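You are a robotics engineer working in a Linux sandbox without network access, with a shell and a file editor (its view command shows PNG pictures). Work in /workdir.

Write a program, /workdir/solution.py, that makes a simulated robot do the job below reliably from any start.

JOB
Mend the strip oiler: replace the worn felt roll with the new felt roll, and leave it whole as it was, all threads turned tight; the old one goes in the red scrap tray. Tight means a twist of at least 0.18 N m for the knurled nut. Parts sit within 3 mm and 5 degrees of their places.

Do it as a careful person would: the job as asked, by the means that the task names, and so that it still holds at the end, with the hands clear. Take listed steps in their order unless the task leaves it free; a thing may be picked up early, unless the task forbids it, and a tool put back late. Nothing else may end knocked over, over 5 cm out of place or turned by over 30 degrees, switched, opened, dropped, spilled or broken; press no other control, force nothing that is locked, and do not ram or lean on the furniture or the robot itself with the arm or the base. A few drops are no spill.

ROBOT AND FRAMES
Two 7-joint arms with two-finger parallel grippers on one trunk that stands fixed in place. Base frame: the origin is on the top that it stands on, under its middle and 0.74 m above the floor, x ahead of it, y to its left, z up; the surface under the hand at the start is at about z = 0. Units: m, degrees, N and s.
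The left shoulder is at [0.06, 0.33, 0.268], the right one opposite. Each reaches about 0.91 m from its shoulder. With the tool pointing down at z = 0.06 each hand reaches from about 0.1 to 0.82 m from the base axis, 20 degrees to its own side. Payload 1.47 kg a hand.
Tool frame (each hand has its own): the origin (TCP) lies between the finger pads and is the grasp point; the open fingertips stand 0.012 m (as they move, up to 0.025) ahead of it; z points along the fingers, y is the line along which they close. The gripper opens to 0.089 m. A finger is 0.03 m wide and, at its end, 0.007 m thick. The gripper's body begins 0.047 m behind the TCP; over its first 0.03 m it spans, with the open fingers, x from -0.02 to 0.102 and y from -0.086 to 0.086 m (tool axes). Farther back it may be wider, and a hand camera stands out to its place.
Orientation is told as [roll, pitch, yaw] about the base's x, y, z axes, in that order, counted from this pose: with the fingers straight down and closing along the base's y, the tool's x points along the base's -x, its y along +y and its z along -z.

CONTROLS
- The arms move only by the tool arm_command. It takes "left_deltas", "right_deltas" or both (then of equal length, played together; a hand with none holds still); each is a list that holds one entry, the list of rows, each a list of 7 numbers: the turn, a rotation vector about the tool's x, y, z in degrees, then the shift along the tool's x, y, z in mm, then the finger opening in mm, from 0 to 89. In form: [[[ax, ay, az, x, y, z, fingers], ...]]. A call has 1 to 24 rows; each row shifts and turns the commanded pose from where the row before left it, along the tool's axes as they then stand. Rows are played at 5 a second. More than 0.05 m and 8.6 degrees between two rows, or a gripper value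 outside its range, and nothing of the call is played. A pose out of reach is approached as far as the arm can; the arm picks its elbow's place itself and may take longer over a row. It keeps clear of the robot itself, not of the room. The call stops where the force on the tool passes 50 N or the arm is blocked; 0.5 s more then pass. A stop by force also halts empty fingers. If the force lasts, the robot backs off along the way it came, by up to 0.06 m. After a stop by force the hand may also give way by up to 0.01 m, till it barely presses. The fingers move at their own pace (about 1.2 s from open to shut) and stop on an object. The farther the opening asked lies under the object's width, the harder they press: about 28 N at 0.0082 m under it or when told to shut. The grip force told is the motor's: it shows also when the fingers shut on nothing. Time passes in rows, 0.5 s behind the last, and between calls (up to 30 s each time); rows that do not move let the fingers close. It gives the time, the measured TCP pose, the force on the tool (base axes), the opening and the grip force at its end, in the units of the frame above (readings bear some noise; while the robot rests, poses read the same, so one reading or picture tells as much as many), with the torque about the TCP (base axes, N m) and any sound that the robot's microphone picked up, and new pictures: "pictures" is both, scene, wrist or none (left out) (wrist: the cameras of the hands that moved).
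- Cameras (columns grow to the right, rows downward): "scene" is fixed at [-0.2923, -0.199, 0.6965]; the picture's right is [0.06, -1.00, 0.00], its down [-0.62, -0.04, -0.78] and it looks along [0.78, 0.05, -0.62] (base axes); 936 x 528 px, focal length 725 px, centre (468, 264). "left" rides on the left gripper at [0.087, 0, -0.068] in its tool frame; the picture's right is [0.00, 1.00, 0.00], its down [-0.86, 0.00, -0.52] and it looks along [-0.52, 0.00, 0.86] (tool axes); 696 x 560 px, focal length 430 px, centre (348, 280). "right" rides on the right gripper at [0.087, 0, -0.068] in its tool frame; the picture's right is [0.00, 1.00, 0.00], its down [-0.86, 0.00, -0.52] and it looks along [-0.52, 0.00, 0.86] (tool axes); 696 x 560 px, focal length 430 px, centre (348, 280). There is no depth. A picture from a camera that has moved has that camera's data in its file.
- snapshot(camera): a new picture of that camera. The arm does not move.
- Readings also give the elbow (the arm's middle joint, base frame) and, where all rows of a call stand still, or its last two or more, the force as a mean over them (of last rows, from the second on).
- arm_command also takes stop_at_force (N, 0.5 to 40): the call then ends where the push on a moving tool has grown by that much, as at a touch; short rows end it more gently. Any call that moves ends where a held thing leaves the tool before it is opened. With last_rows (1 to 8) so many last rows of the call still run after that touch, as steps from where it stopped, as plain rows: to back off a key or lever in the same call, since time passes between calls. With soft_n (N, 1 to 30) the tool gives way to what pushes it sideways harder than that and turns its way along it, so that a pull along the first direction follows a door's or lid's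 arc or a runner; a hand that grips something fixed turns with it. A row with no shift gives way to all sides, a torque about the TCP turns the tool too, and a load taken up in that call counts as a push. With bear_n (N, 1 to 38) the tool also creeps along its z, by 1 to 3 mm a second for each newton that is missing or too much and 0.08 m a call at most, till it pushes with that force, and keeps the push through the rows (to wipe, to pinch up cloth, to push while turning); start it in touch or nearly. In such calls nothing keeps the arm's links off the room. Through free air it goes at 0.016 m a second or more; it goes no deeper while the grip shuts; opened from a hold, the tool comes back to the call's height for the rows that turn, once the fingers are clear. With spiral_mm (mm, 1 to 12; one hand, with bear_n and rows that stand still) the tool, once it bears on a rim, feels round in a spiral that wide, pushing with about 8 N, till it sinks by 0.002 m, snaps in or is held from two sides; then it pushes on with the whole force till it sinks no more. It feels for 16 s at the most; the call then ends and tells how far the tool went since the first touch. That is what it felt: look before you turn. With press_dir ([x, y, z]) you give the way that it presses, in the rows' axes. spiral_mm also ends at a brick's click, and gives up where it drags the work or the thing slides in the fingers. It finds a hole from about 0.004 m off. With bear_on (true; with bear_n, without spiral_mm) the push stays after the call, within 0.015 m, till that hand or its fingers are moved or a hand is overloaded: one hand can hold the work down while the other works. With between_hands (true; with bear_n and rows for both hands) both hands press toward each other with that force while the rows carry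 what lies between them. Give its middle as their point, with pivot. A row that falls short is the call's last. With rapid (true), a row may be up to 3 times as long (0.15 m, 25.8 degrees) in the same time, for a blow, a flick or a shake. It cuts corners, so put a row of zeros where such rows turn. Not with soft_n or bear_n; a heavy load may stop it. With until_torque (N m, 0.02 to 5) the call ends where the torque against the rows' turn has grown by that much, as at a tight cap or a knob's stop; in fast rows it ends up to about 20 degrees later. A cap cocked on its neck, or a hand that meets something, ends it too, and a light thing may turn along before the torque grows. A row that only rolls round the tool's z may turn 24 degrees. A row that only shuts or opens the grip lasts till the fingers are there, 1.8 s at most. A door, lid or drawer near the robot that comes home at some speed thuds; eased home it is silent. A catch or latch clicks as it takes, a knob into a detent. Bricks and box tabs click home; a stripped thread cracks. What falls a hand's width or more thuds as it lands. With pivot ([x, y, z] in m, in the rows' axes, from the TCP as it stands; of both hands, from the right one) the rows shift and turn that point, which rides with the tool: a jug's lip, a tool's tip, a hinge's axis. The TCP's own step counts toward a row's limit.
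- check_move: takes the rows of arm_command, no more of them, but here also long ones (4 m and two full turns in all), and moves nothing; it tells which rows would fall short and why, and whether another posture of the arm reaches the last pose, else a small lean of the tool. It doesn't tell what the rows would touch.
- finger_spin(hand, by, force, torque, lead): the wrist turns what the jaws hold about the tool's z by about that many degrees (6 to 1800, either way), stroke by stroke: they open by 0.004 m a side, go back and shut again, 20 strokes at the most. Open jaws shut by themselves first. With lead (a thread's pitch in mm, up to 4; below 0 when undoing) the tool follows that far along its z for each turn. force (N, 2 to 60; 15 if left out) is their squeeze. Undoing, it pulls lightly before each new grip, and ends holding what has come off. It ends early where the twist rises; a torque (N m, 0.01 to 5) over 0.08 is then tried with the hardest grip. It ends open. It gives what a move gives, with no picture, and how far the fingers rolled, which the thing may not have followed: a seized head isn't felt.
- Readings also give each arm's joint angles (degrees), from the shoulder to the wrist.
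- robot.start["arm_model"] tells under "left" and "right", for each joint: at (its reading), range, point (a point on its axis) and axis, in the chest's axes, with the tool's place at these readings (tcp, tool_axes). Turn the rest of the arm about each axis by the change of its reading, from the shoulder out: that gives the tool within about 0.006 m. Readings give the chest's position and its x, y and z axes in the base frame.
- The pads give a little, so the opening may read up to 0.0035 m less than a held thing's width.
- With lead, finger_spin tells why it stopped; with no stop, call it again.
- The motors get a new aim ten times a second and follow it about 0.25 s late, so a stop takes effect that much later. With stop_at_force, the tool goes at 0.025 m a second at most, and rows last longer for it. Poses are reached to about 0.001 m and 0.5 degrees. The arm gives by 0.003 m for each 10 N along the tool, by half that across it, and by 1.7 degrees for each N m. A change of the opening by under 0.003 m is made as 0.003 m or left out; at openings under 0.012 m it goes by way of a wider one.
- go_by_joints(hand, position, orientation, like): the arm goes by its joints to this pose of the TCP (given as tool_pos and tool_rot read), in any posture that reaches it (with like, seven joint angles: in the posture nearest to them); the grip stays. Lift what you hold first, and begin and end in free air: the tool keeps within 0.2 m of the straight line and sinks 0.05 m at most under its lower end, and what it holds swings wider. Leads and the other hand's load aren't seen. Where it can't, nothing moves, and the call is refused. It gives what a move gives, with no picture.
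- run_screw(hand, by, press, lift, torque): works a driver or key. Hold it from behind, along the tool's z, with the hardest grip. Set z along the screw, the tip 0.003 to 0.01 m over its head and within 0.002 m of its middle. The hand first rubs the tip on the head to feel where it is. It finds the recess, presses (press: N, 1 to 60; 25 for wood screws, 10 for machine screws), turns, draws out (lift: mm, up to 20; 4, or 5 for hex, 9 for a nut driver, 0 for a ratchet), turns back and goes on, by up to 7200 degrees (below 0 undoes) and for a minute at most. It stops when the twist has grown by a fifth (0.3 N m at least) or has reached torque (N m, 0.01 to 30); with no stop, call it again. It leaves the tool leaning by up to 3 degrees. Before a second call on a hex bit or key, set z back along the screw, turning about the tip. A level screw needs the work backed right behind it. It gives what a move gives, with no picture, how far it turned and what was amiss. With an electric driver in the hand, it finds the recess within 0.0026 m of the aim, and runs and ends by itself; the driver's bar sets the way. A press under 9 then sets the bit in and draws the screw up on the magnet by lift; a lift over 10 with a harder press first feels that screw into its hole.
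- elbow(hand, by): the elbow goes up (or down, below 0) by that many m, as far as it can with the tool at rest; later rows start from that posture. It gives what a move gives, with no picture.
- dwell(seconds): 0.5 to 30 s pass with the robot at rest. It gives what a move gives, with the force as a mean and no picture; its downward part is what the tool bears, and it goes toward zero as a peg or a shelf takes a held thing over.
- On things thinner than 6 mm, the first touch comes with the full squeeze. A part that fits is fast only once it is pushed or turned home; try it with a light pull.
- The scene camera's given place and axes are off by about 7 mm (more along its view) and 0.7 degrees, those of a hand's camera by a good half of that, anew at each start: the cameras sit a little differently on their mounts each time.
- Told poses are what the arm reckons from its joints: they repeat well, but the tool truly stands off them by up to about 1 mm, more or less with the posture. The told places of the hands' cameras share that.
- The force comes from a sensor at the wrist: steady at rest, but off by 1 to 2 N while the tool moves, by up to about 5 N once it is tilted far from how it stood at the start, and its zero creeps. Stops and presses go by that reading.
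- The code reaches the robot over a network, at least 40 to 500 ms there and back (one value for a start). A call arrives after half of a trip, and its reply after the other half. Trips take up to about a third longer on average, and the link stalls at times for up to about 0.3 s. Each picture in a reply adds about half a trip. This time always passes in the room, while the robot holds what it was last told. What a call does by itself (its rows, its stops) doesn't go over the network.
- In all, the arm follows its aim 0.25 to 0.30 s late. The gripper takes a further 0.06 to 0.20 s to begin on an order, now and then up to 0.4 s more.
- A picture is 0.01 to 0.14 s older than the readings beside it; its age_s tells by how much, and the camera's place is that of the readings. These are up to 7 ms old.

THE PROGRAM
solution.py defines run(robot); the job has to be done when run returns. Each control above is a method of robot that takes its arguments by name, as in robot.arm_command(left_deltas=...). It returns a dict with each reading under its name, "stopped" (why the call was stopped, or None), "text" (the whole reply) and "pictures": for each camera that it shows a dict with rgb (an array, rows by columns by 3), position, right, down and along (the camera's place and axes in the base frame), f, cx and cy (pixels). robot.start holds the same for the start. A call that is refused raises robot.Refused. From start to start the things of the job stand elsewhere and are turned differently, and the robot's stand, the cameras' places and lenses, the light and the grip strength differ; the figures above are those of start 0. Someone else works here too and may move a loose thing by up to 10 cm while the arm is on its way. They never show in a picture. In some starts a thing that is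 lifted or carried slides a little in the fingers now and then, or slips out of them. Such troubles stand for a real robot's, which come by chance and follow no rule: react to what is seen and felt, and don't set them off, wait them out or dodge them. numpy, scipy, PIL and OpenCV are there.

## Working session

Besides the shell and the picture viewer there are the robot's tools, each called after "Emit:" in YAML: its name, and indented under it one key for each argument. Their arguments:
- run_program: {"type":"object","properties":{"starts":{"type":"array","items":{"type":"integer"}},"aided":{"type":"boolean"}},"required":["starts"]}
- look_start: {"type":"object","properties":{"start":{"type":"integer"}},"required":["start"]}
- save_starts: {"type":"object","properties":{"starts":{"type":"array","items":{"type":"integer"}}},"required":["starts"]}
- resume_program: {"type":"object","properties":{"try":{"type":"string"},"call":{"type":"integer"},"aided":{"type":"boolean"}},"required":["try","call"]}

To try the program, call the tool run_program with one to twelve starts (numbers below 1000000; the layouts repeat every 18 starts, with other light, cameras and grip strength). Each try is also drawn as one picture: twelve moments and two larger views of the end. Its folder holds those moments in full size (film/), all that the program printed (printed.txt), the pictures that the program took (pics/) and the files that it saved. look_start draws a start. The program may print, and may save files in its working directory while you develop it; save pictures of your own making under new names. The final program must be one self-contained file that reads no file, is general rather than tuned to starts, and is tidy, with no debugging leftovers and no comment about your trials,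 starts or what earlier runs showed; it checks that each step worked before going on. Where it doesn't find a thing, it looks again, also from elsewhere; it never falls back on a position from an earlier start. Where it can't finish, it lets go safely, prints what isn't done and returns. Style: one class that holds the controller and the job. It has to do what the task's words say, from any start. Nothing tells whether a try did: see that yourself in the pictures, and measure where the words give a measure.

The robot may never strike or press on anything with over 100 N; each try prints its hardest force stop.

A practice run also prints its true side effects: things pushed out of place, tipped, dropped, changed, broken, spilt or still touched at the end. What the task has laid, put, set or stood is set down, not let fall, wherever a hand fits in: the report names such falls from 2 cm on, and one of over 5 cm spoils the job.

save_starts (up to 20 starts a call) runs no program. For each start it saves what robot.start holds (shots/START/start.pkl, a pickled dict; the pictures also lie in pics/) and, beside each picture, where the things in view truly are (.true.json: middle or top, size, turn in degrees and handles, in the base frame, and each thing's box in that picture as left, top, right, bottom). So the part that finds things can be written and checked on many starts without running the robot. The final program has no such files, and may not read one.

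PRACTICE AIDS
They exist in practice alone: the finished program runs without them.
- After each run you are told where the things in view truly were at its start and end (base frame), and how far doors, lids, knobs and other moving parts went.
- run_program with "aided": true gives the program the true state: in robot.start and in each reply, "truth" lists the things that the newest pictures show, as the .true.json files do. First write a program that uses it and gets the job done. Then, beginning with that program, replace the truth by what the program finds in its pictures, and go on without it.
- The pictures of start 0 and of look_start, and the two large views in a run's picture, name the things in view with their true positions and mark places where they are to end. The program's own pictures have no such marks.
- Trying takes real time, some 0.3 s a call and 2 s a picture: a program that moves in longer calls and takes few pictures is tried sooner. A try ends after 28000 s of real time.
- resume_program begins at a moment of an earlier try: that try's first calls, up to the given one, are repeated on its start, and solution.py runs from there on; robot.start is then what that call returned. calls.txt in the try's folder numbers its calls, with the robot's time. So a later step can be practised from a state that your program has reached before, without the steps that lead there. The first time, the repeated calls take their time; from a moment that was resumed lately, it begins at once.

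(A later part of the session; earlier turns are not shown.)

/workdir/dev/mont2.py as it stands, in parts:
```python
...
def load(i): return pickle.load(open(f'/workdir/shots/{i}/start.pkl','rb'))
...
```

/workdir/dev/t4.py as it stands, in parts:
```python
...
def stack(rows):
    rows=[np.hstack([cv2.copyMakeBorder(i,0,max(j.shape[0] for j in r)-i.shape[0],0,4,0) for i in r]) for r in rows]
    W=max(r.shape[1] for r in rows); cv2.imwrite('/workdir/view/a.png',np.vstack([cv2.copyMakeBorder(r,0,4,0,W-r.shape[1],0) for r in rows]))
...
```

View /workdir/view/a.png

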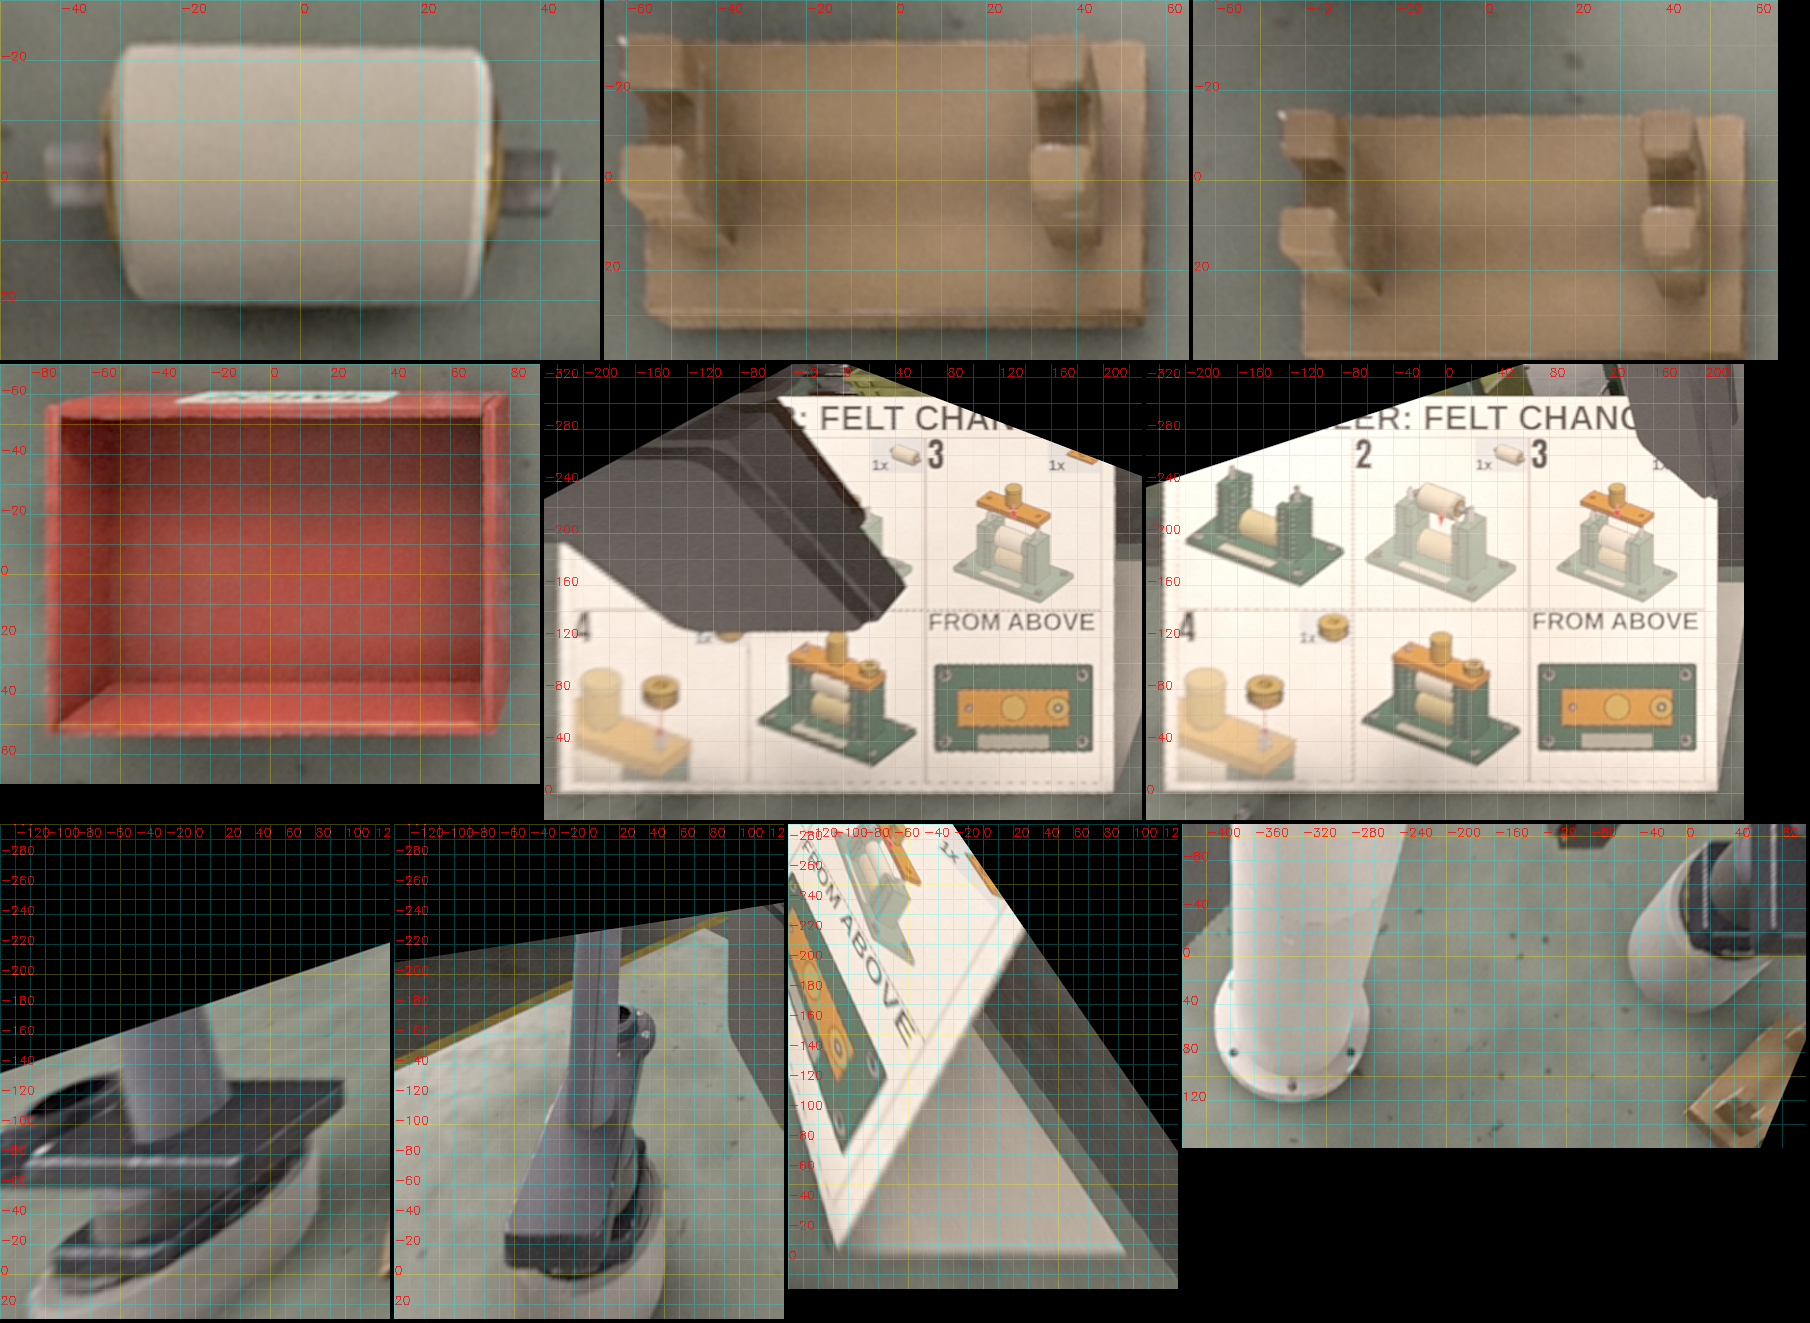

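```bash
cd /workdir/dev; cat > src/p1_geometry.py <<'E'
"""Mend the strip oiler: change its felt roll and close it up again.

Every thing of the job is modelled as a few blocks and rods. The same models serve to find the
things in the hand cameras' pictures and to keep the hands clear of them.
"""
from collections import namedtuple
from itertools import product

import cv2
import numpy as np
from scipy.optimize import least_squares
from scipy.spatial.transform import Rotation

MM = 1e-3
UP = np.array([0.0, 0.0, 1.0])


# ---------------------------------------------------------------------------------------------
# Poses (4 x 4 matrices; metres and degrees)
# ---------------------------------------------------------------------------------------------

def frame(at=(0, 0, 0), yaw=0.0, pitch=0.0, roll=0.0):
    pose = np.eye(4)
    pose[:3, :3] = Rotation.from_euler("xyz", [roll, pitch, yaw], degrees=True).as_matrix()
    pose[:3, 3] = at
    return pose


def nudge(shift, rotvec):
    pose = np.eye(4)
    pose[:3, :3] = cv2.Rodrigues(np.array(rotvec, float))[0]
    pose[:3, 3] = shift
    return pose


def inverse(pose):
    back = np.eye(4)
    back[:3, :3] = pose[:3, :3].T
    back[:3, 3] = -pose[:3, :3].T @ pose[:3, 3]
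    return back


def apply(pose, points):
    return np.asarray(points) @ pose[:3, :3].T + pose[:3, 3]


def shifted(pose, by):
    moved = pose.copy()
    moved[:3, 3] += by
    return moved


def unit(vectors):
    return vectors / np.maximum(np.linalg.norm(vectors, axis=-1, keepdims=True), 1e-12)


def angle(a, b):
    return float(np.degrees(np.arccos(np.clip(np.dot(unit(a), unit(b)), -1, 1))))


def distance(a, b):
    return float(np.linalg.norm(a[:3, 3] - b[:3, 3]))


def turn_between(a, b):
    return float(np.degrees(Rotation.from_matrix(a[:3, :3].T @ b[:3, :3]).magnitude()))


def yaw_of(pose):
    return float(np.degrees(np.arctan2(pose[1, 0], pose[0, 0])))


DOWN = np.diag([-1.0, 1.0, -1.0, 1.0])


def hanging(at, yaw):
    """Tool pose with the fingers straight down and the camera looking toward yaw."""
    return frame(at, yaw) @ DOWN


# ---------------------------------------------------------------------------------------------
# Shapes (given in mm)
# ---------------------------------------------------------------------------------------------

Solid = namedtuple("Solid", "paint round pose half")


def block(paint, x, y, z):
    low, high = np.sort(np.array([x, y, z], float), axis=1).T * MM
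    return Solid(paint, False, frame((low + high) / 2), (high - low) / 2)


def rod(paint, radius, span, at=(0, 0), lying=False):
    """A cylinder along z through (x, y) = at, or lying along x through (y, z) = at."""
    middle = sum(span) / 2
    centre = (middle, *at) if lying else (*at, middle)
    half = np.array([radius, radius, abs(span[1] - span[0]) / 2]) * MM
    return Solid(paint, True, frame(np.array(centre) * MM, pitch=90 if lying else 0), half)


def placed(shape, pose):
    return [solid._replace(pose=pose @ solid.pose) for solid in shape]


def roll_shape(felt):
    return [rod(felt, 18, (-29.5, 29.5), lying=True),
            rod("trim", 12, (-31.5, 31.5), lying=True),
            rod("steel", 4.5, (-42, 42), lying=True)]


# The oiler's own axes: x along the bridge toward the stud, z up from the bench.
OILER = [block("green", (-90, 90), (-50, 50), (0, 12)),
         block("white", (-40, 40), (-46, -30), (12, 12.4)),
         rod("trim", 18, (-29.5, 29.5), (0, 33), lying=True),
         rod("steel", 4, (90, 108), (-50, 0)),
         rod("steel", 4, (90, 114), (50, 0)),
         *[rod("steel", 6, (12, 18), (78 * a, 38 * b)) for a in (-1, 1) for b in (-1, 1)],
         *[block("green", (33 * a, 60 * a), (-22, 22), (12, 64)) for a in (-1, 1)],
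         *[block("green", (43.5 * a, 60 * a), (-22, 22), (64, 90)) for a in (-1, 1)],
         *[block("green", (33 * a, 43.5 * a), (5.3 * b, 22 * b), (64, 90))
           for a in (-1, 1) for b in (-1, 1)]]
BRIDGE = [block("warm", (-62, 62), (-20, 20), (-5, 5)), rod("warm", 14, (8, 43))]
NUT = [rod("warm", 13, (-4, 8)), rod("trim", 9, (-8, -4))]
TRAY = [block("red", (-75, 75), (-55, 55), (0, 4)),
        *[block("red", (70 * a, 75 * a), (-55, 55), (0, 30)) for a in (-1, 1)],
        *[block("red", (-75, 75), (50 * a, 55 * a), (0, 30)) for a in (-1, 1)]]
REST = [block("brown", (-55, 55), (-30, 30), (0, 6)),
        *[block("brown", (32 * a, 44 * a), (-16, 16), (6, 34)) for a in (-1, 1)]]
LEAFLET = [*placed([block("white", (-210, 210), (0, 3), (0, 305))], frame((0, -0.0965, 0), roll=-30)),
           block("card", (-210, 210), (-94, 96), (0, 3)),
           *placed([block("card", (-125, 125), (3, 90), (60, 200))], frame((0, -0.0965, 0), roll=-30))]
TRUNK = [rod("robot", 58, (0, 120)), rod("robot", 28, (120, 900), (-20, 0)),
         block("robot", (-120, 50), (-35, 35), (50, 120)),
         *[rod("robot", 65, (0, 330), (60, 330 * a)) for a in (-1, 1)]]

SHAPES = {"oiler": OILER, "bridge": BRIDGE, "nut": NUT, "tray": TRAY, "rest": REST,
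          "leaflet": LEAFLET, "new roll": roll_shape("white"), "worn roll": roll_shape("dark")}
SEATS = {"bridge": frame((0, 0, 0.095)), "nut": frame((0.05, 0, 0.108)),
         "new roll": frame((0, 0, 0.069)), "worn roll": frame((0, 0, 0.069))}


def gap_to(solids, points):
    """Signed distance from each point to the nearest of the solids."""
    gap = np.full(points.shape[:-1], np.inf)
    for solid in solids:
        local = np.abs(apply(inverse(solid.pose), points))
        if solid.round:
            local = np.stack([np.hypot(local[..., 0], local[..., 1]), local[..., 2]], -1)
        beyond = local - (solid.half[1:] if solid.round else solid.half)
        gap = np.minimum(gap, np.linalg.norm(np.maximum(beyond, 0), axis=-1)
                         + np.minimum(beyond.max(-1), 0))
    return gap


def ray_entry(solid, eye, points):
    """How far along each ray from eye (0) to a point (1) it enters the solid; inf for a miss."""
    back = inverse(solid.pose)
    start = apply(back, eye)
    way = apply(back, points) - start
    way = np.where(np.abs(way) < 1e-12, 1e-12, way)
    a, b = (-solid.half - start) / way, (solid.half - start) / way
    near, far = np.minimum(a, b).max(1), np.maximum(a, b).min(1)
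    if solid.round:
        square = (way[:, :2] ** 2).sum(1)
        middle = -(way[:, :2] @ start[:2]) / square
        spread = middle ** 2 - (start[:2] @ start[:2] - solid.half[0] ** 2) / square
        near = np.where(spread > 0, np.maximum(near, middle - np.sqrt(np.abs(spread))), np.inf)
        far = np.minimum(far, middle + np.sqrt(np.abs(spread)))
    return np.where((near < far) & (far > 0), near, np.inf)


def in_sight(solids, eye, points, slack=0.0):
    """Which points none of the solids hides from eye; slack is a share of the ray's length."""
    seen = np.ones(len(points), bool)
    for solid in solids:
        seen &= ray_entry(solid, eye, points) > 1 - slack
    return seen


def outline(solid, eye, spacing):
    """Points on the solid's outline as seen from eye, and the outline's direction at each."""
    x, y, z = local = apply(inverse(solid.pose), eye)
    half = solid.half
    points, ways = [np.zeros((0, 3))], [np.zeros((0, 3))]

    def add_line(through, axis):
        count = int(2 * half[axis] / spacing)
        way = np.eye(3)[axis]
        places = (np.arange(count) - (count - 1) / 2) * spacing
        points.append(through + places[:, None] * way)
        ways.append(np.tile(way, (count, 1)))

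    if solid.round:
        radius = half[0]
        bearings = np.linspace(0, 2 * np.pi, max(12, int(2 * np.pi * radius / spacing)), endpoint=False)
        ring = np.stack([np.cos(bearings), np.sin(bearings), 0 * bearings], 1)
        for end in (-1, 1):
            rim = ring[(ring @ local > radius) != (end * z > half[2])]
            points.append(rim * radius + end * half[2] * UP)
            ways.append(np.cross(UP, rim))
        if np.hypot(x, y) > radius:
            for side in (-1, 1):
                bearing = np.arctan2(y, x) + side * np.arccos(radius / np.hypot(x, y))
                add_line(radius * np.array([np.cos(bearing), np.sin(bearing), 0]), 2)
    else:
        for axis, sign_a, sign_b in product(range(3), (-1, 1), (-1, 1)):
            a, b = (axis + 1) % 3, (axis + 2) % 3
            if (sign_a * local[a] > half[a]) != (sign_b * local[b] > half[b]):
                corner = np.zeros(3)
                corner[[a, b]] = sign_a * half[a], sign_b * half[b]
                add_line(corner, axis)
    return apply(solid.pose, np.vstack(points)), np.vstack(ways) @ solid.pose[:3, :3].T


def skin(solids, spacing):
    """Points spread over the solids' surfaces, with their outward normals."""
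    points, normals = [], []
    for solid in solids:
        ticks = [np.linspace(-1, 1, max(2, int(np.ceil(2 * half / spacing)) + 1)) for half in solid.half]
        cube = np.array(list(product(*ticks)))
        cube = cube[np.abs(cube).max(1) > 0.999]
        normal = np.where(np.abs(cube) > 0.999, cube, 0)
        if solid.round:
            cube[:, :2] = unit(cube[:, :2]) * np.abs(cube[:, :2]).max(1, keepdims=True)
            normal[:, :2] = cube[:, :2] * np.any(normal[:, :2], axis=1, keepdims=True)
        points.append(apply(solid.pose, cube * solid.half))
        normals.append(unit(normal) @ solid.pose[:3, :3].T)
    return np.vstack(points), np.vstack(normals)


# ---------------------------------------------------------------------------------------------
# The robot's own shape and reach
# ---------------------------------------------------------------------------------------------

SHOULDERS = {"left": np.array([0.06, 0.33, 0.268]), "right": np.array([0.06, -0.33, 0.268])}
UPPER_ARM, FOREARM, WRIST_BACK, WRIST_ASIDE = 0.298, 0.351, 0.247, 0.076
CAMERA_AT, CAMERA_ALONG = np.array([0.087, 0, -0.068]), np.array([-0.5175, 0, 0.8557])


def fingertip(opening):
    """How far the fingertips stand ahead of the TCP at this opening (both in mm)."""
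    return float(np.sqrt(55 ** 2 - (opening / 2 - 9) ** 2)) - 30


def hand_shape(opening):
    """The fingers, gripper body and camera in the tool's frame at this opening (mm)."""
    tip, pad = fingertip(opening), opening / 2
    shape = [block("robot", (-22, 22), (-52, 52), (-47, -80)),
             block("robot", (-32, 32), (-50, 50), (-80, -150)),
             block("robot", (-56, -30), (-20, 20), (-80, -126)),
             block("robot", (30, 116), (-17, 17), (-72, -104)),
             block("robot", (76, 104), (-17, 17), (-54, -72)),
             rod("robot", 42, (-150, -290))]
    knuckle = 72 + (opening - 46) / 3
    for side in (-1, 1):
        def span(inner, outer):
            return side * inner, side * outer
        shape += [block("robot", (-16, 16), span(pad, pad + 7.5), (tip, tip - 40)),
                  block("robot", (-8, 8), span(pad, pad + 15), (tip - 11, tip - 40)),
                  block("robot", (-16, 16), span(pad + 1, pad + 21), (tip - 40, tip - 62)),
                  block("robot", (-8, 8), span(pad + 1, pad + 37), (tip - 54, tip - 70)),
                  block("robot", (-8, 8), span(50, knuckle), (tip - 66, tip - 90))]
    return shape


def arm_posture(hand, tool):
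    """Wrist and elbow places with the elbow up, and the wrist's distance from the shoulder."""
    shoulder, along = SHOULDERS[hand], tool[:3, 2]
    wrist = tool[:3, 3] - WRIST_BACK * along
    outward = (wrist - shoulder) * [1, 1, 0]
    wrist = wrist - WRIST_ASIDE * unit(outward - (outward @ along) * along)
    span = float(np.linalg.norm(wrist - shoulder))
    toward = (wrist - shoulder) / span
    ahead = (span ** 2 + UPPER_ARM ** 2 - FOREARM ** 2) / (2 * span)
    rise = np.sqrt(max(UPPER_ARM ** 2 - ahead ** 2, 0))
    aloft = unit(np.cross(toward, np.cross(UP, outward)))
    return wrist, shoulder + ahead * toward + rise * aloft, span


def bearing_of(hand, point):
    x, y, _ = point - SHOULDERS[hand]
    return float(np.degrees(np.arctan2(y, x)))


def heading_and_lean(tool):
    """Split a tool's orientation into its yaw and its lean (a rotation vector after the yaw)."""
    x, y, z, w = Rotation.from_matrix((tool @ DOWN)[:3, :3]).as_quat()
    yaw = float(np.degrees(2 * np.arctan2(z, w)))
    return yaw, Rotation.from_matrix((frame(yaw=-yaw) @ tool @ DOWN)[:3, :3]).as_rotvec()


def wrist_turn(hand, tool):
    """The tool's yaw counted from the arm's bearing; the last joint ends near 0 and 360."""
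    return (heading_and_lean(tool)[0] - bearing_of(hand, tool[:3, 3])) % 360


def ease_of(hand, tool):
    """1 where the arm takes this pose with room to spare, 0 at its limits, below 0 beyond."""
    span, turn = arm_posture(hand, tool)[2], wrist_turn(hand, tool)
    return min(1.0, (span - 0.15) / 0.06, (0.625 - span) / 0.10, (min(turn, 360 - turn) - 12) / 40)
E
cat > t6.py <<'E'
exec(open('src/p1_geometry.py').read())
from util import *
def truth(i):
    d={}
    for c in ('scene','left','right'):
        for t in json.load(open(f'/workdir/shots/{i}/pics/000_{c}.true.json'))['things']: d.setdefault(t['name'],t)
    return d
def poses(t):
    P={}
    b=t['oiler bridge']; P['oiler']=frame((*b['centre'][:2],0),b['yaw'])
    for k in('bridge','nut','worn roll'): P[k]=P['oiler']@SEATS[k]
    for k,n in(('tray','red scrap tray'),('rest','roll rest'),('leaflet','leaflet')):
        if n in t: P[k]=frame((*t[n]['centre'][:2],0),t[n]['yaw'])
    if 'new felt roll' in t: P['new roll']=frame(t['new felt roll']['centre'],t['new felt roll']['yaw'])
    return P
if __name__=='__main__':
  from collections import defaultdict
  S=defaultdict(list);T=[]
  for i in range(58):
    s=pickle.load(open(f'/workdir/shots/{i}/start.pkl','rb'));P=poses(truth(i))
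    for h in('left','right'):
        c=s['pictures'][h];v,u=np.mgrid[0:560:3,0:696:3]
        pts=c['position']+(u.reshape(-1,1)-348)/c['f']*c['right']+(v.reshape(-1,1)-280)/c['f']*c['down']+c['along']
        sol=[(k+str(j),x) for k in P for j,x in enumerate(placed(SHAPES[k],P[k]))]+[('hand',x) for x in placed(hand_shape(89),frame(s[h+'_tool_pos'])@DOWN)[6:]]
        sol.append(('table',placed([block('t',(-300,300),(-250,200),(-10,0))],P['oiler'])[0]))
        E=np.array([ray_entry(x,c['position'],pts) for _,x in sol]);lab=np.where(np.isfinite(E.min(0)),E.argmin(0),-1).reshape(u.shape)
        im=cv2.GaussianBlur(c['rgb'].astype(np.float32),(0,0),1)[::3,::3]
        def px(j,k): return im[cv2.erode((lab==j).astype(np.uint8),np.ones((k,k),np.uint8))>0]
        tb=px(len(sol)-1,9)
        if len(tb)<1000: continue
        tb=np.median(tb,0);T.append(tb)
        for j,(n,_) in enumerate(sol):
            p=px(j,5 if n!='table' else 9)
            if len(p)>8: S[n].append(p/tb)
  T=np.array(T);L=np.log(T);print('table abs G',np.percentile(T[:,1],[0,5,50,95,100]),'green',np.percentile(L[:,1]-(L[:,0]+L[:,2])/2,[0,5,50,95,100]).round(2),'warm',np.percentile(L[:,0]-L[:,2],[0,5,50,95,100]).round(2))
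  for n,l in S.items():
    if n[:5]=='oiler' and n not in('oiler0','oiler1'): continue
    f=lambda p:np.stack([np.log(p[:,1]+.03),np.log((p[:,0]+.03)/(p[:,1]+.03)),np.log((p[:,2]+.03)/(p[:,1]+.03))],1)
    m=np.array([np.median(f(p),0) for p in l]);a=f(np.vstack(l))
    print(f'{n:11}{len(l):4}',*[f'{k} med{np.percentile(m[:,j],[0,50,100]).round(2)} px{np.percentile(a[:,j],[3,97]).round(2)}' for j,k in enumerate(('G','r','b'))])
E
python3 t6.py
```

```text
table abs G [ 57.08608246  70.62371254  90.34243393 112.41091347 125.65617371] green [0.05 0.06 0.09 0.12 0.13] warm [-0.09 -0.06  0.08  0.18  0.3 ]
oiler0      110 G med[-0.94 -0.26 -0.03] px[-0.95 -0.02] r med[-0.35 -0.28 -0.19] px[-0.37 -0.15] b med[-0.21 -0.09 -0.06] px[-0.21 -0.05]
bridge0      85 G med[-0.22  0.06  0.33] px[-0.42  0.27] r med[0.46 0.52 0.56] px[0.35 0.56] b med[-1.48 -1.03 -0.57] px[-1.41 -0.47]
bridge1      76 G med[-1.09 -0.01  0.62] px[-0.56  0.63] r med[0.21 0.36 0.48] px[0.26 0.54] b med[-1.53 -0.9  -0.05] px[-1.73 -0.63]
nut0         83 G med[-0.51 -0.08  0.79] px[-0.77  0.69] r med[0.08 0.34 0.5 ] px[0.09 0.62] b med[-1.06 -0.8  -0.49] px[-1.39  0.06]
tray0        96 G med[-1.21 -0.71 -0.27] px[-1.36 -0.37] r med[0.86 1.08 1.35] px[0.86 1.29] b med[-0.13 -0.04  0.04] px[-0.12  0.01]
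tray1        40 G med[-1.83 -1.15 -0.43] px[-1.64 -0.33] r med[0.87 1.2  1.52] px[0.78 1.48] b med[-0.28 -0.11 -0.  ] px[-0.28  0.01]
tray2        23 G med[-2.37 -1.4  -1.01] px[-2.39 -0.67] r med[1.11 1.48 1.91] px[0.99 1.91] b med[-0.28 -0.14 -0.04] px[-0.34 -0.02]
leaflet0    116 G med[0.25 0.74 1.27] px[-0.41  1.19] r med[-0.01  0.09  0.11] px[-0.23  0.39] b med[-0.    0.07  0.13] px[-0.54  0.12]
hand        567 G med[-1.99 -0.93  0.18] px[-1.66  0.1 ] r med[-0.16  0.09  0.17] px[-0.01  0.14] b med[-0.01  0.08  0.26] px[-0.02  0.14]
table       116 G med[0.03 0.03 0.03] px[-0.36  0.2 ] r med[-0.02 -0.    0.01] px[-0.02  0.04] b med[-0.01 -0.    0.01] px[-0.04  0.02]
tray4        38 G med[-1.51 -0.84 -0.33] px[-1.55 -0.33] r med[0.53 1.25 1.49] px[0.81 1.43] b med[-0.18 -0.09  0.02] px[-0.21  0.02]
rest0        15 G med[-0.09  0.09  0.24] px[-0.29  0.25] r med[0.32 0.33 0.35] px[0.3  0.38] b med[-0.31 -0.28 -0.24] px[-0.34 -0.21]
rest1         8 G med[-0.57 -0.32 -0.05] px[-0.67  0.17] r med[0.14 0.35 0.39] px[0.01 0.43] b med[-0.39 -0.3  -0.1 ] px[-0.49 -0.01]
rest2         8 G med[-0.33 -0.12  0.01] px[-0.57  0.19] r med[0.32 0.33 0.36] px[0.3  0.38] b med[-0.34 -0.26 -0.25] px[-0.41 -0.19]
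new roll0    43 G med[0.14 0.48 0.69] px[0.1  0.72] r med[0.11 0.12 0.16] px[0.1  0.16] b med[-0.04 -0.01  0.02] px[-0.06  0.03]
tray3        22 G med[-2.66 -1.65 -0.11] px[-2.71  0.18] r med[0.45 1.42 1.94] px[0.09 1.84] b med[-0.28 -0.16  0.02] px[-0.31  0.06]
leaflet1     18 G med[0.16 0.49 0.69] px[0.1  0.69] r med[0.11 0.12 0.14] px[0.1  0.14] b med[-0.    0.02  0.04] px[-0.01  0.04]
oiler1       24 G med[-0.12  0.31  0.63] px[-0.14  0.65] r med[-0.07  0.1   0.12] px[-0.19  0.12] b med[-0.02  0.03  0.04] px[-0.04  0.05]
worn roll0    3 G med[-1.24 -0.72 -0.3 ] px[-1.34 -0.17] r med[0.12 0.14 0.18] px[0.11 0.22] b med[-0.07  0.05  0.06] px[-0.14  0.08]
```

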